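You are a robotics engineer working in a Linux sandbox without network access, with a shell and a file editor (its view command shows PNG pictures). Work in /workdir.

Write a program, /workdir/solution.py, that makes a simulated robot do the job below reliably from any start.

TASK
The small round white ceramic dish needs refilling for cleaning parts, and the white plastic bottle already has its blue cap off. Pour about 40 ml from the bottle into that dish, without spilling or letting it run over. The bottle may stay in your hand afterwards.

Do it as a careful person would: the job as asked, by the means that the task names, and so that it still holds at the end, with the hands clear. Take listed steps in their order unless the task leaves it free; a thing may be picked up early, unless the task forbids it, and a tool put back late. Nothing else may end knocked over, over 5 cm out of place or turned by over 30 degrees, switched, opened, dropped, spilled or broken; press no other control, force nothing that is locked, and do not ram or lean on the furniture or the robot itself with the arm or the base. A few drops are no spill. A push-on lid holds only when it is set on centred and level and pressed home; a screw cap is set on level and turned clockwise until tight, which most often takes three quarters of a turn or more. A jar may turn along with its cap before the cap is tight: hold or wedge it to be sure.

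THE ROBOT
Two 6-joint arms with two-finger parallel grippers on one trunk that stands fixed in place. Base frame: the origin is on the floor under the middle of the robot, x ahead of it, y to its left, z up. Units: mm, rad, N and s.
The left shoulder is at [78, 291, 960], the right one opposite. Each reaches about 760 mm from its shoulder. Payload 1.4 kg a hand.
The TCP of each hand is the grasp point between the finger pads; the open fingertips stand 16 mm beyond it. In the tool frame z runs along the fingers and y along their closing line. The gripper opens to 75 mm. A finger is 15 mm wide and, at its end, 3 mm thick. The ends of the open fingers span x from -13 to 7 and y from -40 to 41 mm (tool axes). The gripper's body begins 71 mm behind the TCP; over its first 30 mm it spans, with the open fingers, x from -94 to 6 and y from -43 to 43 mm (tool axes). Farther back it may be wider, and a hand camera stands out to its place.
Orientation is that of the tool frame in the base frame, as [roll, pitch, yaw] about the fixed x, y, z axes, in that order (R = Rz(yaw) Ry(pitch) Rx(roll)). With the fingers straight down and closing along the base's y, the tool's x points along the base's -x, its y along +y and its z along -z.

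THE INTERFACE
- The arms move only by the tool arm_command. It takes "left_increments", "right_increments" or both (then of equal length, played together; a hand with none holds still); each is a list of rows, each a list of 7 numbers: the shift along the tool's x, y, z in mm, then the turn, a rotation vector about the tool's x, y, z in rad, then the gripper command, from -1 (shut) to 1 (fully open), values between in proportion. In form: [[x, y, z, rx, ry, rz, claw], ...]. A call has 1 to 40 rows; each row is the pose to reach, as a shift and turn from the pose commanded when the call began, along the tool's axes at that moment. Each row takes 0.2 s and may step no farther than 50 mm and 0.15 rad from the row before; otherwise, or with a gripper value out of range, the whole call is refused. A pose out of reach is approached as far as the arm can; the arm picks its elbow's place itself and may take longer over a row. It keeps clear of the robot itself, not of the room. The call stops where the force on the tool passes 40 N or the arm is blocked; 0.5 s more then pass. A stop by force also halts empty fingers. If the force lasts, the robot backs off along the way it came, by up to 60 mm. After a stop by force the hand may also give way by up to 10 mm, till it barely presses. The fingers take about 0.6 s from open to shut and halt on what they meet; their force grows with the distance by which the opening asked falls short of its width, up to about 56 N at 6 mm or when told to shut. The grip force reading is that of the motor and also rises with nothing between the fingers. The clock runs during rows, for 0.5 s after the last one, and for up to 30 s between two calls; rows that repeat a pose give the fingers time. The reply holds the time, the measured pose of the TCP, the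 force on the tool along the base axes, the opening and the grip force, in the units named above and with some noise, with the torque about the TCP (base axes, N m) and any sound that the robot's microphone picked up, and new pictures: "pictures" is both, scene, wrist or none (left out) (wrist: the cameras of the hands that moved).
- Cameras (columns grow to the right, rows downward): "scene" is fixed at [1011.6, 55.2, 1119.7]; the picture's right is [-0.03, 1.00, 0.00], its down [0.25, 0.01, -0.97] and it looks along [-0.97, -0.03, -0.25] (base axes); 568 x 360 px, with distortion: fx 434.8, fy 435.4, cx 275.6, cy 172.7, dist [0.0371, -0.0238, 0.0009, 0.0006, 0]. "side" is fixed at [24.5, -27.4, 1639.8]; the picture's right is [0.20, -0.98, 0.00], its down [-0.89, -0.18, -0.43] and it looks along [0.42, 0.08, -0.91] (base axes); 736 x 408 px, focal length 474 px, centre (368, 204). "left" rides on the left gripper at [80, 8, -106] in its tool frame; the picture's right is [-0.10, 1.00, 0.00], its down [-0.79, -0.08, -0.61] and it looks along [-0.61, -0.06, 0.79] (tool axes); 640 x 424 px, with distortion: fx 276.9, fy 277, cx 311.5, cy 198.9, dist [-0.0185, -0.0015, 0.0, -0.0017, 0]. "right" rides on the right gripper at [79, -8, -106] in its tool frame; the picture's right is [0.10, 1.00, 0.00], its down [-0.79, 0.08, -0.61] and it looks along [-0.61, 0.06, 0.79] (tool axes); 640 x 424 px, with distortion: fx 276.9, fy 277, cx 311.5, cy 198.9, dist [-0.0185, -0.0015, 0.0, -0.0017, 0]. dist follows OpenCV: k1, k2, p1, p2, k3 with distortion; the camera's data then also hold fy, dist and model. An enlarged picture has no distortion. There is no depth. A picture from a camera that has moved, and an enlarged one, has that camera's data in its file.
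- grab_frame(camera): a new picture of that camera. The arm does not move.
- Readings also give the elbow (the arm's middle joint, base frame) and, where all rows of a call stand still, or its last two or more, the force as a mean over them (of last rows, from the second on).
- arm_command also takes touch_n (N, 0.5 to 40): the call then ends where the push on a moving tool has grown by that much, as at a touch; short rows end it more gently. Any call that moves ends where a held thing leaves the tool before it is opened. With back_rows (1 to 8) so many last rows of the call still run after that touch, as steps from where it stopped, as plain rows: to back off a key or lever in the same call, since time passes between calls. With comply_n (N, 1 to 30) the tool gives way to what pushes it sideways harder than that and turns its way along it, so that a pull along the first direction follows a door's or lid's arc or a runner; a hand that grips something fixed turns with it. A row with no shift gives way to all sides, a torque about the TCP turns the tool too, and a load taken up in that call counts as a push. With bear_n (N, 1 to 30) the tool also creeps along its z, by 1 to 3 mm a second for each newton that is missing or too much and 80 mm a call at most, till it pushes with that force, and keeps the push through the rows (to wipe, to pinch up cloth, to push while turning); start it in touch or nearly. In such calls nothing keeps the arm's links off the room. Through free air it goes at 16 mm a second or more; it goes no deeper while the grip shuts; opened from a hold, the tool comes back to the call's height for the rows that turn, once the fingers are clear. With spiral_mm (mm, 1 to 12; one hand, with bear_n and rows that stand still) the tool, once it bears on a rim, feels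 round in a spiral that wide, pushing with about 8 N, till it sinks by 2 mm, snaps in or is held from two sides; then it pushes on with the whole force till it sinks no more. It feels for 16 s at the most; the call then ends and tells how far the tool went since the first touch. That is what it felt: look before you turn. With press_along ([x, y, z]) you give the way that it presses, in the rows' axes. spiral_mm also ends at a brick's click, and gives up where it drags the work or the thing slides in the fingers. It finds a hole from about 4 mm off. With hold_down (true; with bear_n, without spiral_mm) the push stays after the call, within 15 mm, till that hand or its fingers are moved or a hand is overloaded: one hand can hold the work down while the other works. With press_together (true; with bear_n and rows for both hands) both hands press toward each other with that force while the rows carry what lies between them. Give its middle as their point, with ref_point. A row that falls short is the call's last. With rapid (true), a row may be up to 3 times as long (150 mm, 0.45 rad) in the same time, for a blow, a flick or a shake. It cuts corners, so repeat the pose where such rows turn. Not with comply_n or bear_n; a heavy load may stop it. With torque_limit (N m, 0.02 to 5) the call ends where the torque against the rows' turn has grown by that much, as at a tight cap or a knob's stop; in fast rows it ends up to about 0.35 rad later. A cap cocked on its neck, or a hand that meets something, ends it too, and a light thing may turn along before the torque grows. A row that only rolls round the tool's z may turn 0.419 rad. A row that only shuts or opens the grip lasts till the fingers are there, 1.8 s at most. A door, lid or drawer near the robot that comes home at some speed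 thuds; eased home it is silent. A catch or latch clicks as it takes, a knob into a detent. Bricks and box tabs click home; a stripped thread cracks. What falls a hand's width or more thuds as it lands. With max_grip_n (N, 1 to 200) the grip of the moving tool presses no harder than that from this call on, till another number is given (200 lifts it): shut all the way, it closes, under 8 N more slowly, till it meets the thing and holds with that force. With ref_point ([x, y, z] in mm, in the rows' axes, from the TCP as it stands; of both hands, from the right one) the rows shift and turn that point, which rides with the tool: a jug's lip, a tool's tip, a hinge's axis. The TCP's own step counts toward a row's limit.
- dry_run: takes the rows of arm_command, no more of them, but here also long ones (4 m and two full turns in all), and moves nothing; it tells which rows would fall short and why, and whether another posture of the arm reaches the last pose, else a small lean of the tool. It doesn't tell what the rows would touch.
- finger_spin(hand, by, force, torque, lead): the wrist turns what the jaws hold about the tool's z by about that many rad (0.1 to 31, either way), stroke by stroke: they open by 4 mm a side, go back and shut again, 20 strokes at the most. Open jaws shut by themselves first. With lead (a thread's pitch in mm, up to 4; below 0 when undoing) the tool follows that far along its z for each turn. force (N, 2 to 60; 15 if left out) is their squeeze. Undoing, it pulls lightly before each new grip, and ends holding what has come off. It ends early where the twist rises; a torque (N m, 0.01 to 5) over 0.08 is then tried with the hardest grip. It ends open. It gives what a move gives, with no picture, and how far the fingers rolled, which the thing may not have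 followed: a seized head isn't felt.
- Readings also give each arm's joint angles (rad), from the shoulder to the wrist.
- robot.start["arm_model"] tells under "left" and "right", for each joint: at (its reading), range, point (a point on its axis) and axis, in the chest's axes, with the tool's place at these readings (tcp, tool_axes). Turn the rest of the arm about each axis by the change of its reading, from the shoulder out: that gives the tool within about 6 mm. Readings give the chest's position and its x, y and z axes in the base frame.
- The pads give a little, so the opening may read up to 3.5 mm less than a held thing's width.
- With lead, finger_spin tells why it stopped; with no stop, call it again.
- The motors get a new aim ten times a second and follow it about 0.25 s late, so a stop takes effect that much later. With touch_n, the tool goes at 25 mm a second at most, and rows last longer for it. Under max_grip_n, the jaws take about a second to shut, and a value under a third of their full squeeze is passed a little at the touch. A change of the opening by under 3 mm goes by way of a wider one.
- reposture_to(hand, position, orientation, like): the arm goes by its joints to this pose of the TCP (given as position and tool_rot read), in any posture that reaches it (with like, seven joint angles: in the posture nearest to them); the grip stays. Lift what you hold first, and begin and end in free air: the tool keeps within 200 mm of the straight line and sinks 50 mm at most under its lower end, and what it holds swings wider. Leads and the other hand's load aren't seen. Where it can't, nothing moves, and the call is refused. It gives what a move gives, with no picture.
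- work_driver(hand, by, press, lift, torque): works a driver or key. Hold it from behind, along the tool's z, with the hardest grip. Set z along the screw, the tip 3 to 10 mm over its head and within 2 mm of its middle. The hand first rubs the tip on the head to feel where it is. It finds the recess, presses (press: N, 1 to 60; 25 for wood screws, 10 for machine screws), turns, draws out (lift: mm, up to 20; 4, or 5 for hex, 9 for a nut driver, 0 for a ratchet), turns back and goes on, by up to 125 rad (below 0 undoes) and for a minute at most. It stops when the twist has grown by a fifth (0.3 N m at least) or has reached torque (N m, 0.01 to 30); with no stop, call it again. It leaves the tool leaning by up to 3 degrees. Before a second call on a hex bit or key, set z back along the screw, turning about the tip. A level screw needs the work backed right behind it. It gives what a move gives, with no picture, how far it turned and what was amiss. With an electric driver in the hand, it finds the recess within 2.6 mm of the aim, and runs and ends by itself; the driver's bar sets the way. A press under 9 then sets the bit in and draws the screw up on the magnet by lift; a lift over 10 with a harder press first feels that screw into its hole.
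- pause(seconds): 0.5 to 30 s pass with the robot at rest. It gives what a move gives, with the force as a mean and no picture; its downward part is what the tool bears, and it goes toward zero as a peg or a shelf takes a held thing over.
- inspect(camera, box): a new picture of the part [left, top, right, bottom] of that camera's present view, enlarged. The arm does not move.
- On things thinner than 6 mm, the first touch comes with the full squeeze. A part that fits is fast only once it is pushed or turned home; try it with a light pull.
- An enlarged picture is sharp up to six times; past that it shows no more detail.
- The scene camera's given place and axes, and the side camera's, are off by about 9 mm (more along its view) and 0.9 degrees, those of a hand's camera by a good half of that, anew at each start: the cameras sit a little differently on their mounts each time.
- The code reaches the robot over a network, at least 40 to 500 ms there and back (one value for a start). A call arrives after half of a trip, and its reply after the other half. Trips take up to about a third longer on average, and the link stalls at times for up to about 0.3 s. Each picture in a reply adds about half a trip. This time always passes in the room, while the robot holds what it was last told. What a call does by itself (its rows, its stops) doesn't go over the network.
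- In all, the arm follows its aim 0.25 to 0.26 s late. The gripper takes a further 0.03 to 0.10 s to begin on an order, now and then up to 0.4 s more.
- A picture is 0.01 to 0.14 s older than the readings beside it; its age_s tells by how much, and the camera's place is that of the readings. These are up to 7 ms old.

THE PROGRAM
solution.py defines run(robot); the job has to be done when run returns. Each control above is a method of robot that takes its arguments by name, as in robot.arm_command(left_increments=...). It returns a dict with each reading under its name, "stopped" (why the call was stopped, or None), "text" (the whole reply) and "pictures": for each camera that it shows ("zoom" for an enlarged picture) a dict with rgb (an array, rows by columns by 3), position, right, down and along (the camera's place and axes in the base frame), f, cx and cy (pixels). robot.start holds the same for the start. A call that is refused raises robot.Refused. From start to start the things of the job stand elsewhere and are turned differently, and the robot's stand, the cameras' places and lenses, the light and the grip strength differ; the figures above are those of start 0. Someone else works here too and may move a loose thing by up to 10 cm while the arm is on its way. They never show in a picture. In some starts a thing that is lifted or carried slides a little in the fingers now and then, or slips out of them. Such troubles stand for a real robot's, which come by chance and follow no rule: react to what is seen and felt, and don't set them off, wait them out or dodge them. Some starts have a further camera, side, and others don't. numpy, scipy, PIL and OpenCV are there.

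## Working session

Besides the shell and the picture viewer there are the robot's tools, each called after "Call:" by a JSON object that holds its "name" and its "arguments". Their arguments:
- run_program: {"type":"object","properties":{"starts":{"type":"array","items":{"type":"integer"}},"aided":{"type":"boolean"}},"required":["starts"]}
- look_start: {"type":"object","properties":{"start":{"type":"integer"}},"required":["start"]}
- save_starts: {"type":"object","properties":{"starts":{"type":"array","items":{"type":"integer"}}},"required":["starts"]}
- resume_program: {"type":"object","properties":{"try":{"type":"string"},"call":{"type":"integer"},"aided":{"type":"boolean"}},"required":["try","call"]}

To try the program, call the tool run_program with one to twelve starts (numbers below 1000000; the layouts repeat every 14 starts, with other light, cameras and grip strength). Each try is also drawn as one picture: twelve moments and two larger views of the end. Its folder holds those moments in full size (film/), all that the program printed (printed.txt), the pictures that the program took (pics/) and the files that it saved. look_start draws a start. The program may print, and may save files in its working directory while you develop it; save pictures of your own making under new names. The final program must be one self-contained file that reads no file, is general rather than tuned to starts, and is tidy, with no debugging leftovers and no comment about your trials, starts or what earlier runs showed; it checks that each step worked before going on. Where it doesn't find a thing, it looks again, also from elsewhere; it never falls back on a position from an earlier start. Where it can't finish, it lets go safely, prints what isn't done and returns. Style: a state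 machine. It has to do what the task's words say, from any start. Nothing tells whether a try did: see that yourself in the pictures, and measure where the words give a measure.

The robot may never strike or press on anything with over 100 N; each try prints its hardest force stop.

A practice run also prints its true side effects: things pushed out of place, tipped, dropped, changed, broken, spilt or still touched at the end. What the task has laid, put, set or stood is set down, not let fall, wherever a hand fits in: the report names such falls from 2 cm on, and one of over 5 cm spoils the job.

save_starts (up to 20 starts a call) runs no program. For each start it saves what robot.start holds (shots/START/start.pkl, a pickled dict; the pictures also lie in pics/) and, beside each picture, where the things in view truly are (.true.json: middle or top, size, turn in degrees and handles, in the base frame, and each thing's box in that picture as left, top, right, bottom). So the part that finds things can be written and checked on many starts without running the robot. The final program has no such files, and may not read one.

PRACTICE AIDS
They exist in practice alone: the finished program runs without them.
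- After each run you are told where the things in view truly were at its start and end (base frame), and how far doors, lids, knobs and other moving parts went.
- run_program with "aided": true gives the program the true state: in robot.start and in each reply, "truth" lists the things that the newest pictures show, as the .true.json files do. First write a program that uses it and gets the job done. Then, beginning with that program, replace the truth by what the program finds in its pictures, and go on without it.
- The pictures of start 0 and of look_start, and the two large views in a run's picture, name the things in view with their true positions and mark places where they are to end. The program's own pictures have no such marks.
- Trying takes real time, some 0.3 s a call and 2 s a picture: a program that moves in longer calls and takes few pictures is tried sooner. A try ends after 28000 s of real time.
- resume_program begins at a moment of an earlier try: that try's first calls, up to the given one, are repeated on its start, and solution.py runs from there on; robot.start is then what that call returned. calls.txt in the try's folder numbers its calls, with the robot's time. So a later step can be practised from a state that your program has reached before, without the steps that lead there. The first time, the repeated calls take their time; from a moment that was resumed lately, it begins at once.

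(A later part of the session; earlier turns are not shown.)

```bash
cd /workdir; cat build.sh; wc -l src/*.py dev/*.py; cat src/a_head.py src/b_vision.py
```

```text
#!/bin/bash
cd /workdir; cat src/[a-g]_*.py "$@" > solution.py; python3 -m py_compile solution.py; wc -l solution.py
   81 src/a_head.py
  233 src/b_vision.py
   15 src/c_level.py
   66 src/d_camera.py
  138 src/e_arm.py
  174 src/f_plan.py
  230 src/g_job.py
   33 dev/arm0.py
   10 dev/c1.py
   46 dev/c2.py
   22 dev/c3.py
   15 dev/dump.py
   23 dev/explore.py
   24 dev/explore2.py
   12 dev/f1.py
    9 dev/f2.py
   37 dev/kin.py
    5 dev/lib.py
   60 dev/log.py
   18 dev/p1.py
   37 dev/t1.py
   15 dev/t2.py
   22 dev/t3.py
   15 dev/t4.py
    7 dev/t5.py
   29 dev/u1.py
   10 dev/v1.py
  195 dev/vis.py
   15 dev/x1.py
 1596 total
"""Pours about 40 ml from the open plastic bottle into the small ceramic dish.

One hand takes the bottle. The camera of the other hand watches from the side: it measures
where the bottle's lip is over the dish, how far the bottle is tilted, and how high the liquid
stands on the dish's inner wall. Lengths are in mm and angles in rad, in the base frame.
"""
from collections import namedtuple
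from itertools import product

import cv2
import numpy as np
from scipy.ndimage import gaussian_filter1d
from scipy.spatial.distance import cdist
from scipy.spatial.transform import Rotation

DEGREE = np.pi / 180
UP = np.array([0, 0, 1.0])
TABLE = 780                 # height of the bench
CLUTTER = 14                # height of the small things that lie on it

Pose = namedtuple("Pose", "foot axis")              # of a round thing
Tool = namedtuple("Tool", "position rotation")      # of a hand's TCP


class Trouble(Exception):
    """A step didn't work."""


# ---------------------------------------------------------------- geometry

def norm(vectors):
    return np.linalg.norm(vectors, axis=-1)


def unit(vectors):
    return vectors / norm(vectors)[..., None]


def apply(rotations, vectors):
    return (rotations @ np.asarray(vectors, float)[..., None])[..., 0]


def turn(axis, angle):
    """Rotation matrices about the axes; both may be arrays."""
    vectors = np.asarray(axis, float) * np.asarray(angle, float)[..., None]
    matrices = Rotation.from_rotvec(vectors.reshape(-1, 3)).as_matrix()
    return matrices.reshape(vectors.shape[:-1] + (3, 3))


def rotation_vector(matrices):
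    return Rotation.from_matrix(matrices).as_rotvec()


def rotation_between(old, new):
    """The smallest rotation that takes one direction into another."""
    return turn(unit(old + new), np.pi) @ turn(old, np.pi)


def frame_of(axis):
    side = unit(np.cross(axis, np.eye(3)[np.argmin(np.abs(axis))]))
    return np.column_stack([side, np.cross(axis, side), axis])


def bearing(vector):
    return np.arctan2(vector[..., 1], vector[..., 0])


def tilt_of(pose):
    return np.arccos(np.clip(pose.axis[2], -1, 1))


def pointing(azimuth, pitch):
    """Tool rotation with the fingers pitched below level, closing level, the camera below."""
    return turn(UP, azimuth) @ turn([0, 1, 0], np.pi / 2 + np.asarray(pitch))


def grid(*values):
    """All combinations of the values, as one flat array for each."""
    return [axis.ravel() for axis in np.meshgrid(*values)]


# ---------------------------------------------------------------- vision

class Shape:
    """A solid of revolution: (radius, height) points, of which the creases show as circles."""

    def __init__(self, name, profile, creases):
        self.name, self.creases = name, creases
        self.profile = np.array(profile, float)
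        self.radius, self.height = self.profile.max(0)

    def middle(self, pose):
        return pose.foot + pose.axis * self.height / 2

    def placed(self, middle, axis):
        return Pose(middle - axis * self.height / 2, axis)

    def outline(self, pose, eye, step):
        """Points and tangents, about a step apart, of the edges that show from the eye."""
        frame = frame_of(pose.axis)
        eye = (eye - pose.foot) @ frame
        r, h = self.profile.T
        dr, dh = np.diff(r), np.diff(h)
        grazing = (r[:-1] + dr * (eye[2] - h[:-1]) / np.maximum(dh, 1e-6)) / norm(eye[:2])
        limb = np.arccos(np.clip(grazing, -1, 1))

        def shares(length):
            count = round(length / step)
            return (np.arange(count) + .5) / max(count, 1)

        rows = []
        for i, side in product(range(1, len(dr)), (-1, 1)):
            low, high = sorted(limb[i - 1:i + 1])
            low = 0 if i in self.creases else low
            rows += [(r[i], side * (low + t * (high - low)), h[i], 0, 1, 0)
                     for t in shares((high - low) * r[i])]
            if 0 < limb[i] < np.pi:
                rows += [(r[i] + t * dr[i], side * limb[i], h[i] + t * dh[i], dr[i], 0, dh[i])
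                         for t in shares(np.hypot(dr[i], dh[i]))]
        radius, angle, height, out, around, up = np.array(rows).T
        cos, sin = np.cos(angle + bearing(eye)), np.sin(angle + bearing(eye))
        points = np.column_stack([radius * cos, radius * sin, height])
        tangents = np.column_stack([out * cos - around * sin, out * sin + around * cos, up])
        rays = points[:, None] + unit(eye - points)[:, None] * np.arange(2, 70, 2)[:, None]
        seen = (norm(rays[..., :2]) > np.interp(rays[..., 2], h, r, 0, 0) - .3).all(1)
        return pose.foot + points[seen] @ frame.T, unit(tangents[seen]) @ frame.T


DISH = Shape("dish", [(0, 3.7), (33.85, 3.7), (36.1, 28), (33, 28), (0, 28)], {2, 3})
BOTTLE = Shape("bottle", [(0, 0), (17.8, 0), (21.5, 2.2), (22.25, 4.7), (22.25, 84.5), (21.1, 90),
                          (12, 105), (13.8, 106.4), (13.8, 108.4), (11, 110), (11, 122.6),
                          (0, 122.6)], {7, 10})
MOUTH_RADIUS = 11
DISH_FLOOR = 5.2
ML_PER_MM = 3.15


class Fingers(Shape):
    """The edges of a hand's open fingers as its own camera sees them; the foot is the TCP."""

    EDGE = np.array([(-31, 0, -18), (-16.5, 0, 3.2), (-8, 0, 12.6), (-3.5, 0, 14.6), (7, 0, 14.5),
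                     (6, 2.5, 16), (4, 5.5, 7), (4, 8, -6), (4, 12, -16), (4, 19, -32)])

    def __init__(self, rotation, opening):
        super().__init__("fingers", [(opening / 2, 0)], ())
        self.rotation = rotation

    def outline(self, pose, eye, step):
        lengths = np.append(0, np.cumsum(norm(np.diff(self.EDGE, axis=0))))
        marks = np.arange(0, lengths[-1], step / 2)
        line = np.column_stack([np.interp(marks, lengths, c) for c in self.EDGE.T]) + [0, self.radius, 0]
        points, tangents = (line[1:] + line[:-1]) / 2, unit(np.diff(line, axis=0))
        frame = rotation_between(self.rotation[:, 2], pose.axis) @ self.rotation
        return (pose.foot + np.vstack([points, points * [1, -1, 1]]) @ frame.T,
                np.vstack([tangents, tangents * [1, -1, 1]]) @ frame.T)


class Picture:
    """An undistorted picture. Its camera is turned and shifted, in its own axes, by a correction."""

    def __init__(self, data, turned, shifted):
        axes = Rotation.from_matrix([data["right"], data["down"], data["along"]]).as_matrix()
        self.axes = turned @ axes
        self.eye = data["position"] + shifted @ self.axes
        self.f = data["f"]
        lens = np.array([[self.f, 0, data["cx"]], [0, self.f, data["cy"]], [0, 0, 1]])
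        self.matrix = lens @ np.column_stack([self.axes, -self.axes @ self.eye])
        rgb = np.asarray(data["rgb"])
        self.size = np.array(rgb.shape[1::-1])
        if data.get("dist") is not None:
            maps = cv2.initUndistortRectifyMap(lens, np.asarray(data["dist"], float), None, lens,
                                               rgb.shape[1::-1], cv2.CV_32FC1)
            rgb = cv2.remap(rgb, *maps, cv2.INTER_LINEAR, borderMode=cv2.BORDER_REPLICATE)
        self.rgb = rgb.astype(np.float32)
        self.edge_fields = {}

    def project(self, points):
        local = cv2.transform(np.reshape(points, (-1, 1, 3)), self.matrix).reshape(np.shape(points))
        return local[..., :2] / np.maximum(local[..., 2:], 1)

    def mm_per_pixel(self, point):
        return max((point - self.eye) @ self.axes[2], 1) / self.f

    def inside(self, pixels):
        return ((pixels > 2) & (pixels < self.size - 3)).all(-1)

    def normals(self, points, tangents):
        way = unit(self.project(points + tangents * .1) - self.project(points))
        return way[..., ::-1] * [1, -1]

    def edges(self, blur):
        """Each pixel's edge direction as a vector at twice its angle, up to 1 long."""
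        if blur not in self.edge_fields:
            soft = cv2.GaussianBlur(self.rgb, (0, 0), blur)
            gx, gy = (cv2.Sobel(soft, -1, *order) * blur / 8 for order in ((1, 0), (0, 1)))
            xx, yy, xy = (gx * gx).mean(2), (gy * gy).mean(2), (gx * gy).mean(2)
            self.edge_fields[blur] = np.dstack([xx - yy, 2 * xy]) / (xx + yy + 6)[..., None]
        return self.edge_fields[blur]

    def support(self, pixels, normals, blur):
        """How well the edges at pixels (m, n, 2) agree with the normals (n, 2), from -1 to 1."""
        field = sample(self.edges(blur), pixels)
        nx, ny = normals.T.astype(np.float32)
        return field[..., 0] * (nx * nx - ny * ny) + field[..., 1] * 2 * nx * ny


def sample(image, pixels):
    return cv2.remap(image, pixels.astype(np.float32), None, cv2.INTER_LINEAR)


def search(picture, shape):
    """The likeliest places on the bench where the shape stands, the best first."""
    tile = np.column_stack(grid(np.arange(-20, 20, 2.5), np.arange(-20, 20, 2.5), [0]))
    found = []
    for foot in np.column_stack(grid(np.arange(200, 860, 40), np.arange(-480, 481, 40), [TABLE])):
        pose = Pose(foot * 1.0, UP)
        if picture.inside(picture.project(shape.middle(pose))):
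            points, tangents = shape.outline(pose, picture.eye, 5)
            pixels = picture.project(points + tile[:, None])
            score = picture.support(pixels, picture.normals(points, tangents), 1).mean(1)
            found.append((score.max(), foot + tile[score.argmax()]))
    best = []
    for _, foot in sorted(found, key=lambda entry: -entry[0]):
        if len(best) < 3 and all(norm(foot - pose.foot) > 45 for pose in best):
            best.append(Pose(foot, UP))
    return best


class Sketch:
    """A shape's outline in a picture, and how it moves with five small changes of the pose:
    two shifts across the line of sight, one along it, and two leans. All five are scaled so
    that a change of 1 moves the outline by about 1 mm."""

    def __init__(self, picture, shape, pose, step):
        self.shape, self.pose, self.middle = shape, pose, shape.middle(pose)
        self.mm = picture.mm_per_pixel(self.middle)
        self.points, tangents = shape.outline(pose, picture.eye, step)
        self.normals = picture.normals(self.points, tangents)
        self.size = max(shape.radius, shape.height / 2)
        sight = self.middle - picture.eye
        self.slides = np.vstack([frame_of(unit(sight)).T[:2], sight / self.size])
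        self.hinges = frame_of(pose.axis).T[:2] / self.size
        self.moves = np.concatenate([np.repeat(self.slides[:, None], len(self.points), 1),
                                     np.cross(self.hinges[:, None], self.points - self.middle)])

    def moved(self, changes):
        return self.points.astype(np.float32) + np.tensordot(
            changes.astype(np.float32), self.moves.astype(np.float32), 1)

    def changed(self, change):
        return self.shape.placed(self.middle + change[:3] @ self.slides,
                                 turn(change[3:] @ self.hinges, 1) @ self.pose.axis)


def locate(picture, shape, guess, reach, lean, depth):
    """The best match within a reach (mm), a lean (rad) and a share of the distance of a guess.
    Many random poses climb on their own, on ever finer edges, and the worse ones drop out."""
    rng = np.random.default_rng(0)
    sketch = Sketch(picture, shape, guess, 4)
    spread = np.array([reach, reach, *sketch.size * np.array([depth, lean, lean])])

    def rate(trials, grain):
        blur = max(1, round(grain / sketch.mm))
        batches = np.array_split(trials.reshape(-1, 5), trials.size // 2500)
        match = [picture.support(picture.project(sketch.moved(batch)), sketch.normals, blur).mean(1)
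                 for batch in batches]
        return np.hstack(match).reshape(trials.shape[:-1]) - .015 * norm(trials / (spread + 1)) ** 2

    coarsest = min(1.8, .6 + reach / 12)
    seeds = rng.uniform(-spread, spread, (int(8000 + 12 * reach ** 2), 5))
    scores = rate(seeds, coarsest)
    for grain, keep in zip(np.geomspace(coarsest, .3, 7), (300, 200, 100, 50, 25, 12, 6)):
        seeds = seeds[np.argsort(-scores)[:keep]]
        trials = seeds + rng.normal(0, grain * .6, (4000 // keep, keep, 5))
        trials[0] = seeds
        rated = rate(trials, grain)
        seeds, scores = trials[rated.argmax(0), np.arange(keep)], rated.max(0)
    return sketch.changed(seeds[scores.argmax()])


def fit(picture, shape, pose):
    """Refines a pose on the edges. Returns it with the share of the outline that matches."""
    for reach in (1.5, 1, .8, .8):
        sketch = Sketch(picture, shape, pose, 1.5)
        pixels = picture.project(sketch.points)
        nudged = picture.project(sketch.points + sketch.moves / 100)
        jacobian = ((nudged - pixels) * sketch.normals).sum(2).T * 100
        miss, strength = nearest_edges(picture, pixels, sketch.normals, max(1.5, reach / sketch.mm))
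        change = np.zeros(5)
        for _ in range(8):
            weight = strength / (1 + ((miss - jacobian @ change) / max(.6, .2 / sketch.mm)) ** 2)
            normal = jacobian.T @ (jacobian * weight[:, None]) + np.eye(5) / 2
            change = np.linalg.solve(normal, jacobian.T @ (weight * miss))
        pose = sketch.changed(change)
    matched = (strength > .3) & (np.abs(miss - jacobian @ change) < max(1, .4 / sketch.mm))
    return pose, matched.mean()


def nearest_edges(picture, pixels, normals, reach):
    """For each pixel, how far along its normal the nearest edge lies, and that edge's strength."""
    offsets = np.arange(-np.ceil(2 * reach) - 3, np.ceil(2 * reach) + 3.1, .5)
    lines = pixels + offsets[:, None, None] * normals
    along = normals[:, ::-1] * [1, -1]
    colour = np.mean([sample(picture.rgb, lines + along * k) for k in range(-2, 3)], 0)
    slope = 2 * np.sqrt((gaussian_filter1d(colour, 2, axis=0, order=1) ** 2).mean(2))
    before, here, after = slope[:-2], slope[1:-1], slope[2:]
    peak = (here >= before) & (here > after) & picture.inside(lines[1:-1])
    strength = peak * here / (here + 3) * picture.support(lines[1:-1], normals, 1).clip(0) ** .5
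    miss = offsets[1:-1, None] + peak * (after - before) / (8 * here - 4 * (before + after) + 1e-6)
    nearness = np.exp(-.5 * (offsets[1:-1, None] / reach) ** 2)
    best = (strength * nearness).argmax(0), np.arange(len(normals))
    return miss[best], strength[best]
```

```bash
cd /workdir; cat src/c_level.py src/d_camera.py src/e_arm.py
```

```text
def volume_in(picture, dish):
    """The ml in the dish, from the blue-green line that the liquid draws on the far inner wall."""
    frame = frame_of(dish.axis)
    angles = bearing((dish.foot - picture.eye) @ frame) + np.linspace(-1.2, 1.2, 300)
    heights = np.arange(DISH.height - 1, DISH_FLOOR, -.1)[:, None]
    radii = 33 - .09 * (DISH.height - heights)
    wall = np.dstack(np.broadcast_arrays(radii * np.cos(angles), radii * np.sin(angles), heights))
    colour = np.log(sample(picture.rgb, picture.project(dish.foot + wall @ frame.T)) + 10)
    rise = np.percentile(gaussian_filter1d(colour @ [-1, .5, .5], 4, axis=0, order=1), 50, axis=1)
    volume_in.last = rise.max() * 10, heights[rise.argmax(), 0]
    if rise.max() < .002:
        return None
    return (heights[rise.argmax(), 0] - DISH_FLOOR) * ML_PER_MM


Sighting = namedtuple("Sighting", "pose quality picture")


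def stood_up(sighting):
    """The turn of the camera that makes a thing stand upright, and where its foot is then."""
    fix, eye = rotation_between(sighting.pose.axis, UP), sighting.picture.eye
    return fix, eye + fix @ (sighting.pose.foot - eye)


class Camera:
    """One of the robot's cameras, with what is known of the error in its given place."""

    def __init__(self, robot, name):
        self.robot, self.name = robot, name
        self.mount = np.zeros(3)
        self.unlevel()

    def unlevel(self):
        self.turned, self.shifted = np.eye(3), self.mount

    def level(self, sighting):
        """Corrects a resting camera so that a thing stands upright on the bench. Returns its pose."""
        axes, (fix, foot) = sighting.picture.axes, stood_up(sighting)
        self.turned = axes @ fix.T @ axes.T
        self.shifted = axes @ fix.T @ (self.mount @ axes + UP * (TABLE - foot[2]))
        return Pose(np.append(foot[:2], TABLE), UP)

    def calibrate(self, tool, opening):
        """Finds how a hand's camera sits on its mount, from where it sees the fingers."""
        view, fingers = self.view(), Fingers(tool.rotation, opening)
        guess = Pose(tool.position, tool.rotation[:, 2])
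        pose, quality = fit(view, fingers, locate(view, fingers, guess, 11, .01, .13))
        if quality > .6:
            self.mount = self.mount + view.axes @ (tool.position - pose.foot)
            self.unlevel()

    def view(self):
        reply = self.robot.grab_frame(camera=self.name)
        return Picture(reply["pictures"][self.name], self.turned, self.shifted)

    def close_up(self, view, shape, pose):
        """An enlarged picture of a thing, unless it nearly fills the view."""
        pixels = view.project(shape.outline(pose, view.eye, 5)[0])
        low, high = pixels.min(0), pixels.max(0)
        extent = high - low + 28 / view.mm_per_pixel(shape.middle(pose))
        size = view.size * max((extent / view.size).max(), 1 / 6)
        if size[0] > .7 * view.size[0]:
            return view
        corner = np.clip((low + high - size) / 2, 0, view.size - size)
        reply = self.robot.inspect(camera=self.name, box=[int(v) for v in (*corner, *corner + size)])
        return Picture(reply["pictures"]["zoom"], self.turned, self.shifted)

    def measure(self, shape, guess, reach, lean, view=None):
        """Looks for a thing within a reach (mm) and a lean (rad) of a guess."""
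        view = view or self.view()
        if not view.inside(view.project(shape.middle(guess))):
            return Sighting(guess, 0, view)
        depth = .01 + .7 * reach / norm(shape.middle(guess) - view.eye)
        if reach > 10:
            guess = locate(view, shape, guess, reach, lean, depth)
            reach, lean, depth = 5, .06, .12
        picture = self.close_up(view, shape, guess)
        pose = locate(picture, shape, guess, reach, lean, depth)
        return Sighting(*fit(picture, shape, pose), picture)


# ---------------------------------------------------------------- arms

# Spheres (x, y, z, radius) round the hand, in tool axes; a finger's y counts from its pad.
FINGER = np.array([(0, 0, 10, 7), (-12, 1, 0, 7), (-25, 4, -16, 9), (-2, 6, -20, 9),
                   (-42, 9, -35, 11), (-60, 14, -50, 11), (-8, 14, -50, 16), (-80, 23, -66, 11)])
PALM = np.array([(-70, 0, -90, 42), (-18, 0, -90, 42), (-44, 0, -140, 45), (40, 0, -125, 18),
                 (84, 0, -112, 26)])
LINK_RADIUS = 48
ELBOW = 2
EYE = np.array([80, 0, -106])                       # the hand's camera, in tool axes
EYE_AXES = turn([0, 1, 0], -.657) @ turn(UP, np.pi / 2)
OPEN, SHUT = 1.0, -1.0
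FULL_OPENING = 75

Body = namedtuple("Body", "centres radii")


class Arm:
    """An arm's kinematics, for many postures at once, and its moves."""

    def __init__(self, robot, name):
        self.robot, self.name, self.camera = robot, name, Camera(robot, name)
        model = robot.start["arm_model"][name]
        chest, axes = np.array(robot.start["chest position"]), np.array(robot.start["chest axes"])
        self.used = [i for i, (low, high) in enumerate(model["range"]) if high > low]
        self.zero, self.limits = (np.array(model[key])[self.used] for key in ("at", "range"))
        self.pivots = np.array(model["point"])[self.used] @ axes + chest
        self.hinges = unit(np.array(model["axis"])[self.used] @ axes)
        rotation = Rotation.from_matrix((model["tool_axes"] @ axes).T).as_matrix()
        self.home = Tool(model["tcp"] @ axes + chest, rotation)
        self.claw = OPEN
        self.note(robot.start)
        self.aim = self.tool        # where the hand is taken to be at its present command

    def forward(self, joints):
        """The tool poses, joint places and joint axes of postures (n, 6)."""
        rotation, shift = np.tile(np.eye(3), (len(joints), 1, 1)), np.zeros((len(joints), 3))
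        places, axes = [], []
        for pivot, hinge, angle in zip(self.pivots, self.hinges, (joints - self.zero).T):
            places.append(rotation @ pivot + shift)
            axes.append(rotation @ hinge)
            rotation = rotation @ turn(hinge, angle)
            shift = places[-1] - rotation @ pivot
        tool = Tool(rotation @ self.home.position + shift, rotation @ self.home.rotation)
        return tool, np.stack(places, 1), np.stack(axes, 1)

    def inverse(self, goal, joints, steps=25):
        """Postures near the given ones for tool poses, and their slack (rad) to the joint stops."""
        for _ in range(steps):
            tool, places, axes = self.forward(joints)
            error = np.hstack([(goal.position - tool.position) / 200,
                               rotation_vector(goal.rotation @ tool.rotation.swapaxes(1, 2))])
            jacobian = np.dstack([np.cross(axes, tool.position[:, None] - places) / 200, axes])
            normal = jacobian @ jacobian.swapaxes(1, 2) + np.eye(6) / 1000
            step = np.linalg.solve(normal, jacobian @ error[..., None])[..., 0]
            step /= np.maximum(1, np.abs(step).max(1, keepdims=True) / .4)
            joints = np.clip(joints + step, *self.limits.T)
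        slack = np.minimum(joints - self.limits[:, 0], self.limits[:, 1] - joints).min(1)
        slack = np.minimum(slack, .43 * joints[:, ELBOW] ** 2)      # little reach is left near 0
        return joints, np.where(norm(error) < .01, slack, -1)

    def trace(self, path):
        """The postures (poses, n, 6) along n paths, and each path's least slack."""
        joints, postures, slacks = np.tile(self.zero, (len(path[0].position), 1)), [], []
        for goal in path:
            joints, slack = self.inverse(goal, joints, 12 if postures else 30)
            postures.append(joints)
            slacks.append(slack)
        return np.array(postures), np.min(slacks, 0)

    def body(self, joints, opening):
        """Spheres round the fingers, the hand and the links, for postures (..., 6)."""
        tool, places, _ = self.forward(joints.reshape(-1, 6))
        finger = FINGER + [0, opening / 2, 0, 0]
        hand = np.vstack([finger, finger * [1, -1, 1, 1], PALM])
        links = [places[:, i] + (places[:, i + 1] - places[:, i]) * share
                 for i, share in product((1, 2), (.25, .5, .75, 1))] + [places[:, 4]]
        centres = np.hstack([tool.position[:, None] + hand[:, :3] @ tool.rotation.swapaxes(1, 2),
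                             np.stack(links, 1)])
        radii = np.append(hand[:, 3], [LINK_RADIUS] * len(links))
        return Body(centres.reshape(joints.shape[:-1] + (-1, 3)), radii)

    def note(self, reply):
        rotation = Rotation.from_euler("xyz", reply[self.name + "_tool_rot"]).as_matrix()
        self.tool = Tool(np.array(reply[self.name + "_position"]), rotation)
        self.joints = np.array(reply[self.name + "_joint angles"])[self.used]
        self.opening = reply[self.name + "_opening"]

    def rows(self, poses):
        back = self.aim.rotation.T
        return [np.hstack([back @ (position - self.aim.position), rotation_vector(back @ rotation),
                           self.claw]).tolist() for position, rotation in poses]

    def follow(self, path, speed=150, spin=.55, rest=1, **options):
        """Moves straight through tool poses, at most at a speed (mm/s) and a spin (rad/s)."""
        poses = [self.aim]
        for goal in path:
            start = poses[-1]
            shift = goal.position - start.position
            twist = rotation_vector(goal.rotation @ start.rotation.T)
            count = int(np.ceil(max(norm(shift) / speed, norm(twist) / spin, .01) / .2))
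            poses += [Tool(start.position + shift * share, turn(twist, share) @ start.rotation)
                      for share in np.arange(1, count + 1) / count]
        poses = poses[1:] + poses[-1:] * rest
        for part in (poses[i:i + 40] for i in range(0, len(poses), 40)):
            reply = self.robot.arm_command(**{self.name + "_increments": self.rows(part)}, **options)
            self.note(reply)
            self.aim = part[-1]
            if reply["stopped"] or any("out of reach" in key for key in reply):
                self.aim = self.tool
                raise Trouble(f"the {self.name} arm stopped: {reply['stopped'] or 'out of reach'}")

    def reach(self, goal, speed=150, within=2.5):
        """Moves to a tool pose and makes up for what the soft joints leave undone."""
        for _ in range(3):
            self.aim = self.tool
            self.follow([goal], speed)
            if norm(self.tool.position - goal.position) < within:
                break

    def swing(self, joints):
        """Goes to a posture with all joints turning evenly."""
        count = 2 + int(np.abs(joints - self.joints).max() / .08)
        tools = self.forward(np.linspace(self.joints, joints, count)[1:])[0]
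        self.aim = self.tool
        self.follow([Tool(*pose) for pose in zip(*tools)], 220, .7)

    def rise(self, height):
        missing = height - self.tool.position[2]
        if missing > 0:
            self.aim = self.tool
            self.follow([Tool(self.tool.position + UP * (missing + 15), self.tool.rotation)])

    def grip(self, claw, **options):
        self.claw = claw
        self.follow([], rest=7, **options)
```

```bash
cd /workdir; cat src/f_plan.py src/g_job.py
```

```text
# ---------------------------------------------------------------- planning

GRIP_DEPTH = 2                  # of the TCP beyond the bottle's axis
GRIPS = [(30 * DEGREE, 68), (23 * DEGREE, 76)]      # the fingers' pitch, their height on the bottle
APPROACH = [(120, 90, .4), (70, 35, 0), (35, 15, 0), (0, 0, 0)]     # mm back, mm up, rad steeper
CARRY_LIFT = 30                 # extra height of the bottle until the camera has it over the dish
LIP_HEIGHT = 52                 # over the bench, while pouring
LIP_AHEAD = 7                   # beyond the dish's middle, as a thin stream bends backward
FIRST_LOOK = 58 * DEGREE, CARRY_LIFT        # tilt and lift at which the bottle is first measured
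READY = 72 * DEGREE, 5          # nothing runs out yet
MAX_TILT = 94 * DEGREE
STAGES = [(0, CARRY_LIFT), (.5, CARRY_LIFT), FIRST_LOOK, READY, (84 * DEGREE, 0), (MAX_TILT, 0)]

Grasp = namedtuple("Grasp", "azimuth pitch height")
Pour = namedtuple("Pour", "heading twist lift")     # of the mouth; of the fingers from it; of the lip
Option = namedtuple("Option", "score choice postures")
Plan = namedtuple("Plan", "score pourer watcher grasp hover pour lookout")


def approach(bottle, grasp):
    """Tool poses from hovering near the bottle to having it between the fingers."""
    frame = rotation_between(UP, bottle.axis) @ turn(UP, grasp.azimuth)
    return [Tool(bottle.foot + apply(frame, [GRIP_DEPTH - back, 0, grasp.height + up]),
                 frame @ pointing(0, grasp.pitch + steeper)) for back, up, steeper in APPROACH]


def hold_of(tool, bottle):
    """The tool's pose in the frame of the bottle that it holds."""
    ahead = unit(np.cross(tool.rotation[:, 1], bottle.axis))
    back = np.array([ahead, np.cross(bottle.axis, ahead), bottle.axis])
    return Tool(back @ (tool.position - bottle.foot), back @ tool.rotation)


def held_bottle(tool, hold):
    frame = tool.rotation @ hold.rotation.T
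    return Pose(tool.position - frame @ hold.position, frame[:, 2])


def pouring(dish, pour, hold, tilt, lift):
    """The tool pose for a tilt of the bottle: it comes in over the dish and sinks as it tips."""
    facing = turn(UP, pour.heading)
    tipped = facing @ turn([0, 1, 0], tilt)
    tail = BOTTLE.height * np.cos(tilt) + (BOTTLE.radius - MOUTH_RADIUS) * np.sin(tilt)
    height = np.maximum(LIP_HEIGHT + pour.lift, tail + CLUTTER + 6) + lift
    lip = dish.foot + facing @ [LIP_AHEAD - 70 * max(0, 1.1 - tilt), 0, 0] + height[..., None] * UP
    foot = lip - tipped @ [MOUTH_RADIUS, 0, BOTTLE.height]
    frame = tipped @ turn(UP, pour.twist)
    return Tool(foot + frame @ hold.position, frame @ hold.rotation)


def room(body, *things):
    """The least gap (mm) from a body to the bench's clutter and to upright (shape, pose) things."""
    gaps = body.centres[..., 2] - TABLE - CLUTTER
    for shape, pose in things:
        beside = norm((body.centres - pose.foot)[..., :2]) - shape.radius
        above = body.centres[..., 2] - pose.foot[2] - shape.height
        gaps = np.minimum(gaps, np.hypot(beside.clip(0), above.clip(0)))
    return (gaps - body.radii).min(-1)


def gap_between(bodies, obstacle):
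    """The least gap (mm) from each of many bodies to all postures of another body."""
    centres = obstacle.centres.reshape(-1, len(obstacle.radii), 3)
    gaps = [(cdist(centres[:, i], bodies.centres.reshape(-1, 3)).min(0) - radius)
            for i, radius in enumerate(obstacle.radii)]
    return (np.min(gaps, 0).reshape(bodies.centres.shape[:-1]) - bodies.radii).min(-1)


def in_sight(eyes, points, body):
    """Which points (p, 3) a body's spheres leave in sight of each of the eyes (n, 3)."""
    rays, spheres = points - eyes[:, None], body.centres - eyes[:, None]
    along = np.clip(unit(rays) @ spheres.swapaxes(1, 2), 0, norm(rays)[..., None])
    return (norm(spheres)[:, None] ** 2 - along ** 2 > body.radii ** 2).all(2)


def lack(value, enough):
    """A cost that is 0 where a value is enough, 1 where it is zero, and steep below that."""
    return np.clip(1 - value / enough, 0, None) ** 2


def ranked(score, slack, count):
    return [i for i in np.argsort(-score) if slack[i] > .04][:count]


def grasp_options(arm, bottle, dish, pitch, height):
    """The arm's best way to take the bottle with a grip, if it has one."""
    aside = np.arange(-80, 81, 10) * DEGREE
    azimuths = bearing(bottle.foot - arm.pivots[0]) + aside
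    postures, slack = arm.trace(approach(bottle, Grasp(azimuths, pitch, height)))
    way_in = arm.body(np.linspace(arm.joints, postures[0], 6), FULL_OPENING)
    score = -(2 * lack(slack, .4) + .2 * aside ** 2
              + lack(room(arm.body(postures, FULL_OPENING), (DISH, dish)).min(0), 20)
              + 2 * lack(room(way_in, (BOTTLE, bottle)).min(0), 30))
    return [Option(score[i], Grasp(azimuths[i], pitch, height), postures[:, i])
            for i in ranked(score, slack, 1)]


def pour_options(arm, dish, hold):
    """The arm's best ways to pour. The lip is lifted where a finger would come near the dish."""
    aside, twists = grid(np.arange(-135, 136, 15) * DEGREE, np.arange(-60, 61, 10) * DEGREE)
    headings = bearing(dish.foot - arm.pivots[0]) + aside
    postures, slack = arm.trace([pouring(dish, Pour(headings, twists, 0), hold, *stage)
                                 for stage in STAGES])
    lifts = np.clip(9 - room(arm.body(postures[-2:], 2 * BOTTLE.radius), (DISH, dish)).min(0), 0, None)
    score = -(2 * lack(slack, .4) + (lifts / 12) ** 2)
    return [Option(score[i], Pour(headings[i], twists[i], lifts[i]), postures[:, i])
            for i in ranked(score, slack, 16)]


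def spine(bottle):
    return bottle.foot + np.outer(np.linspace(0, BOTTLE.height, 7), bottle.axis)


class Lookouts:
    """Postures from which an arm's camera looks into the dish, clear of what stands about."""

    def __init__(self, arm, other, dish, bottle):
        self.other, self.dish = other, dish
        azimuth, pitch, roll, column, distance = np.random.default_rng(0).uniform(
            [-1.3, .4, -2, -.7, 260], [1.3, 1.9, 2, .7, 440], (12000, 5)).T
        rotation = pointing(bearing(dish.foot - arm.pivots[0]) + azimuth, pitch) @ turn(UP, roll)
        sight = apply(rotation @ EYE_AXES, unit(np.column_stack(np.broadcast_arrays(column, -.33, 1))))
        eyes = dish.foot + UP * 35 - sight * distance[:, None]
        slant = np.arcsin(-sight[:, 2]) - 37 * DEGREE
        keep = np.abs(slant) < 12 * DEGREE
        rotation, eyes, distance, slant = rotation[keep], eyes[keep], distance[keep], slant[keep]
        (joints,), slack = arm.trace([Tool(eyes - rotation @ EYE, rotation)])
        way = arm.body(np.linspace(arm.joints, joints, 6)[1:], 0)
        self.rim = dish.foot + turn(UP, np.arange(10) * np.pi / 5) @ [DISH.radius, 0, DISH.height]
        score = -(2 * lack(slack, .3) + 2 * lack(room(way, (BOTTLE, bottle)).min(0) - 30, 40)
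                  + 3 * lack(gap_between(way, other.body(other.joints, FULL_OPENING)).min(0), 40)
                  + 3 * (1 - in_sight(eyes, self.rim, Body(spine(bottle), 30)).mean(1))
                  + (distance - 260) / 600 + 4 * slant ** 2)
        best = ranked(score, slack, 600)
        self.joints, self.eyes, self.score = joints[best], eyes[best], score[best]
        self.axes, self.body = rotation[best] @ EYE_AXES, arm.body(joints[best], 0)

    def gaps(self, postures):
        return gap_between(self.body, self.other.body(postures, FULL_OPENING))

    def hidden(self, marks, posture):
        """The share of the marks that lies near the picture's edge or behind either hand."""
        x, y, z = np.moveaxis((marks - self.eyes[:, None]) @ self.axes, 2, 0)
        framed = (np.abs(x) < .95 * z) & (y > -.58 * z) & (y < np.abs(x) - .25 * z)
        seen = in_sight(self.eyes, marks, self.other.body(posture, 2 * BOTTLE.radius))
        return 1 - (framed & seen).mean(1)

    def best(self, pour, hold, gaps):
        """The best one for a pour: clear of the other arm, with a free view from the side."""
        around = np.arccos(np.cos(bearing(self.eyes - self.dish.foot) - pour.choice.heading))
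        score = self.score - (3 * lack(np.minimum(gaps, self.gaps(pour.postures)), 60)
                              + (around - 85 * DEGREE) ** 2)
        for stage in (FIRST_LOOK, READY):
            bottle = held_bottle(pouring(self.dish, pour.choice, hold, *stage), hold)
            posture = pour.postures[STAGES.index(stage)]
            score -= 2 * self.hidden(spine(bottle), posture) + 1.5 * self.hidden(self.rim, posture)
        return Option(score.max(), self.joints[score.argmax()], None)


def plans(pourer, watcher, bottle, dish, hold):
    """Ways to do the job with the arms in these parts; with a hold, the bottle is in the hand."""
    lookouts = Lookouts(watcher, pourer, dish, held_bottle(pourer.tool, hold) if hold else bottle)
    grasps = [Option(0, None, pourer.joints[None])] if hold else [
        option for grip in GRIPS for option in grasp_options(pourer, bottle, dish, *grip)]
    for grasp in grasps if len(lookouts.joints) else []:
        gaps = lookouts.gaps(np.vstack([np.linspace(pourer.joints, grasp.postures[0], 4),
                                        grasp.postures]))
        held = hold or hold_of(approach(bottle, grasp.choice)[-1], bottle)
        for pour in pour_options(pourer, dish, held):
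            watch = lookouts.best(pour, held, gaps)
            yield Plan(grasp.score + pour.score + watch.score, pourer, watcher,
                       grasp.choice, grasp.postures[0], pour.choice, watch.choice)


# ---------------------------------------------------------------- the job

TARGET, TOLERANCE = 40, 4   # ml
FIRST_TILT = 87.5 * DEGREE  # lets out well over half of it
ML_PER_RAD = 5 / DEGREE
RESTING = 64 * DEGREE, 14   # tilt and lift between two pours
GRIP_FORCE = 30
SURE = .66                  # share of a free outline that has to match
SURE_IN_PART = .42          # the same where fingers may be in front of it
SAFE_HEIGHT = TABLE + 200   # of the TCP, over everything on the bench
MAX_TROUBLES = 6


class Job:
    """The state machine: each state does a step, checks it and returns the next state."""

    def __init__(self, robot):
        self.robot = robot
        self.arms = [Arm(robot, "left"), Arm(robot, "right")]
        self.fixed = [Camera(robot, name) for name in ("scene", "side")
                      if name in robot.start["pictures"]]
        self.bottle = self.dish = self.plan = self.hold = None
        self.way_in, self.failed = [], []
        self.tilt = self.lift = self.poured = 0
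        self.pour_tilt = FIRST_TILT

    def run(self):
        state = self.prepare
        while state:
            try:
                state = state()
            except (Trouble, self.robot.Refused) as trouble:
                print(f"{state.__name__}: {trouble}")
                self.failed.append(self.plan)
                state = self.recover if len(self.failed) < MAX_TROUBLES + 3 else None

    # ------------------------------------------------------------ states

    def prepare(self):
        for arm in self.arms:
            arm.camera.calibrate(arm.tool, arm.opening)
        return self.look

    def look(self):
        for arm in self.free_arms():
            arm.rise(SAFE_HEIGHT)
            arm.camera.unlevel()
        self.dish = self.find(DISH)
        if not self.hold:
            self.bottle = self.find(BOTTLE)
        return self.choose

    def choose(self):
        parts = [(self.plan.pourer, self.plan.watcher)] if self.hold else [self.arms, self.arms[::-1]]
        options = [plan for arms in parts for plan in plans(*arms, self.bottle, self.dish, self.hold)]
        if not options:
            raise Trouble("there is no way to reach the bottle and the dish")
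        self.plan = max(options, key=lambda plan: plan.score - .4 * sum(
            old.pourer is plan.pourer and abs(old.pour.heading - plan.pour.heading) < .1
            for old in self.failed if old))
        return self.watch

    def watch(self):
        watcher = self.plan.watcher
        watcher.claw = SHUT
        watcher.swing(self.plan.lookout)
        sighting = watcher.camera.measure(DISH, self.dish, 70, .1)
        if sighting.quality < SURE:
            raise Trouble("the dish is not where it was")
        self.dish = watcher.camera.level(sighting)
        return self.carry if self.hold else self.reach

    def reach(self):
        arm = self.plan.pourer
        arm.claw = OPEN
        arm.swing(self.plan.hover)
        for step, (reach, lean) in enumerate([(55, .1), (20, .05), (10, .03)], 1):
            self.sight_bottle(reach, lean)
            self.way_in.append(arm.tool)
            arm.reach(approach(self.bottle, self.plan.grasp)[step], 80)
        return self.grasp

    def grasp(self):
        arm = self.plan.pourer
        self.sight_bottle(10, .03)
        arm.grip(SHUT, max_grip_n=GRIP_FORCE)
        if abs(arm.opening - 2 * BOTTLE.radius) > 6:
            raise Trouble("the fingers have not closed on the bottle")
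        self.hold, self.way_in = hold_of(arm.tool, self.bottle), []
        arm.reach(Tool(arm.tool.position + UP * 50, arm.tool.rotation), 70, 8)
        self.check_hold()
        return self.carry

    def carry(self):
        self.check_dish()
        self.tilt, self.lift = 0, CARRY_LIFT
        self.plan.pourer.reach(self.pose_at(0, CARRY_LIFT), 120, 8)
        self.tip(*FIRST_LOOK)
        self.check_hold()
        self.correct(55, .1)
        self.tip(*RESTING)
        self.correct(15, .05)
        return self.pour

    def pour(self):
        self.tip(*READY)
        self.check_hold()
        self.correct(10, .04)
        self.tip(self.pour_tilt, 0, spin=.14, rest=20)
        self.tip(*RESTING)
        return self.gauge

    def gauge(self):
        self.robot.pause(seconds=3)
        sighting = self.check_dish()
        self.poured = volume_in(sighting.picture, sighting.pose) or 0
        if self.poured > TARGET - TOLERANCE:
            return self.finish
        self.pour_tilt += min((TARGET - self.poured) / ML_PER_RAD, 4 * DEGREE)
        if self.pour_tilt > MAX_TILT + 3 * DEGREE:
            raise Trouble("the dish doesn't fill")
        return self.pour

    def finish(self):
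        self.tip(0, CARRY_LIFT)
        print(f"Done: the dish holds about {self.poured:.0f} ml.")

    def recover(self):
        """Gets the bottle upright or the hand clear, then starts anew, unless it is time to stop."""
        if self.hold and self.plan.pourer.opening < MOUTH_RADIUS:
            self.hold = None
        if self.hold and self.tilt:
            self.tip(0, CARRY_LIFT)
        if self.hold and len(self.failed) > 1:
            self.set_down()
        if self.plan and not self.hold:
            self.withdraw()
        if len(self.failed) < MAX_TROUBLES:
            return self.look
        print(f"Not done: the dish holds about {self.poured:.0f} of {TARGET} ml.")

    # ------------------------------------------------------------ their steps

    def free_arms(self):
        return [self.plan.watcher] if self.hold else self.arms

    def find(self, shape):
        """Where a thing stands, from the first camera that shows it."""
        for camera in self.viewpoints():
            view = camera.view()
            for guess in search(view, shape):
                sighting = camera.measure(shape, guess, 12, .08, view)
                foot = sighting.pose.foot if camera in self.fixed else stood_up(sighting)[1]
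                if sighting.quality > SURE and abs(foot[2] - TABLE) < 35:
                    return Pose(np.append(foot[:2], TABLE), UP)
        raise Trouble(f"the {shape.name} is not to be seen")

    def viewpoints(self):
        """The fixed cameras, then the free hands' cameras from several places over the bench."""
        yield from self.fixed
        for inward, arm in product((.55, 0), self.free_arms()):
            azimuth = -inward * np.sign(arm.pivots[0, 1])
            place = np.append(arm.pivots[0, :2], TABLE) + turn(UP, azimuth) @ [300, 0, 280]
            joints, _ = arm.trace([Tool(place[None], pointing([azimuth], 70 * DEGREE))])
            arm.claw = OPEN
            arm.swing(joints[0, 0])
            yield arm.camera
            yield from self.fixed

    def sight_bottle(self, reach, lean):
        sighting = self.plan.pourer.camera.measure(BOTTLE, self.bottle, reach, lean)
        if sighting.quality < SURE_IN_PART:
            raise Trouble("the bottle is not where it was")
        self.bottle = sighting.pose

    def check_dish(self, view=None):
        camera = self.plan.watcher.camera
        view = view or camera.view()
        for reach in (4, 30):
            sighting = camera.measure(DISH, self.dish, reach, .01, view)
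            if sighting.quality > SURE and abs(sighting.pose.foot[2] - TABLE) < 6:
                self.dish = Pose(sighting.pose.foot, UP)
                return sighting
        raise Trouble("the dish is not where it was")

    def check_hold(self):
        """Measures how the bottle sits in the fingers, as it may have slid."""
        arm = self.plan.pourer
        sighting = arm.camera.measure(BOTTLE, held_bottle(arm.tool, self.hold), 10, .08)
        if sighting.quality > SURE_IN_PART:
            self.hold = hold_of(arm.tool, sighting.pose)
        if abs(arm.opening - 2 * BOTTLE.radius) > 6:
            raise Trouble("the bottle has slipped")

    def correct(self, reach, lean):
        """Takes the hand to be where the watching camera sees the bottle, relative to the dish."""
        arm, camera = self.plan.pourer, self.plan.watcher.camera
        view, expected = camera.view(), held_bottle(arm.aim, self.hold)
        self.check_dish(view)
        seen, quality, _ = camera.measure(BOTTLE, expected, reach, lean, view)
        if quality < SURE_IN_PART:
            raise Trouble("the bottle is not to be seen over the dish")
        fix = rotation_between(expected.axis, seen.axis)
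        arm.aim = Tool(seen.foot + fix @ (arm.aim.position - expected.foot), fix @ arm.aim.rotation)

    def pose_at(self, tilt, lift):
        return pouring(self.dish, self.plan.pour, self.hold, tilt, lift)

    def tip(self, tilt, lift, spin=.4, rest=1):
        """Tilts the bottle. Any lifting comes first, as the hand sags when it turns back."""
        shares = np.linspace(0, 1, 2 + int(abs(tilt - self.tilt) / .06))[1:]
        tilts = np.interp(shares, [0, 1], [self.tilt, tilt])
        lifts = np.interp(shares, [0, .1 if lift > self.lift else 1], [self.lift, lift])
        self.tilt, self.lift = tilt, lift
        self.plan.pourer.follow(list(map(self.pose_at, tilts, lifts)), 120, spin, rest)

    def set_down(self):
        pass

    def withdraw(self):
        arm = self.plan.pourer
        way_out, self.way_in = self.way_in[::-1], []
        arm.grip(OPEN)
        arm.aim = arm.tool
        arm.follow(way_out, 100)
        arm.rise(SAFE_HEIGHT)


def run(robot):
    Job(robot).run()
```

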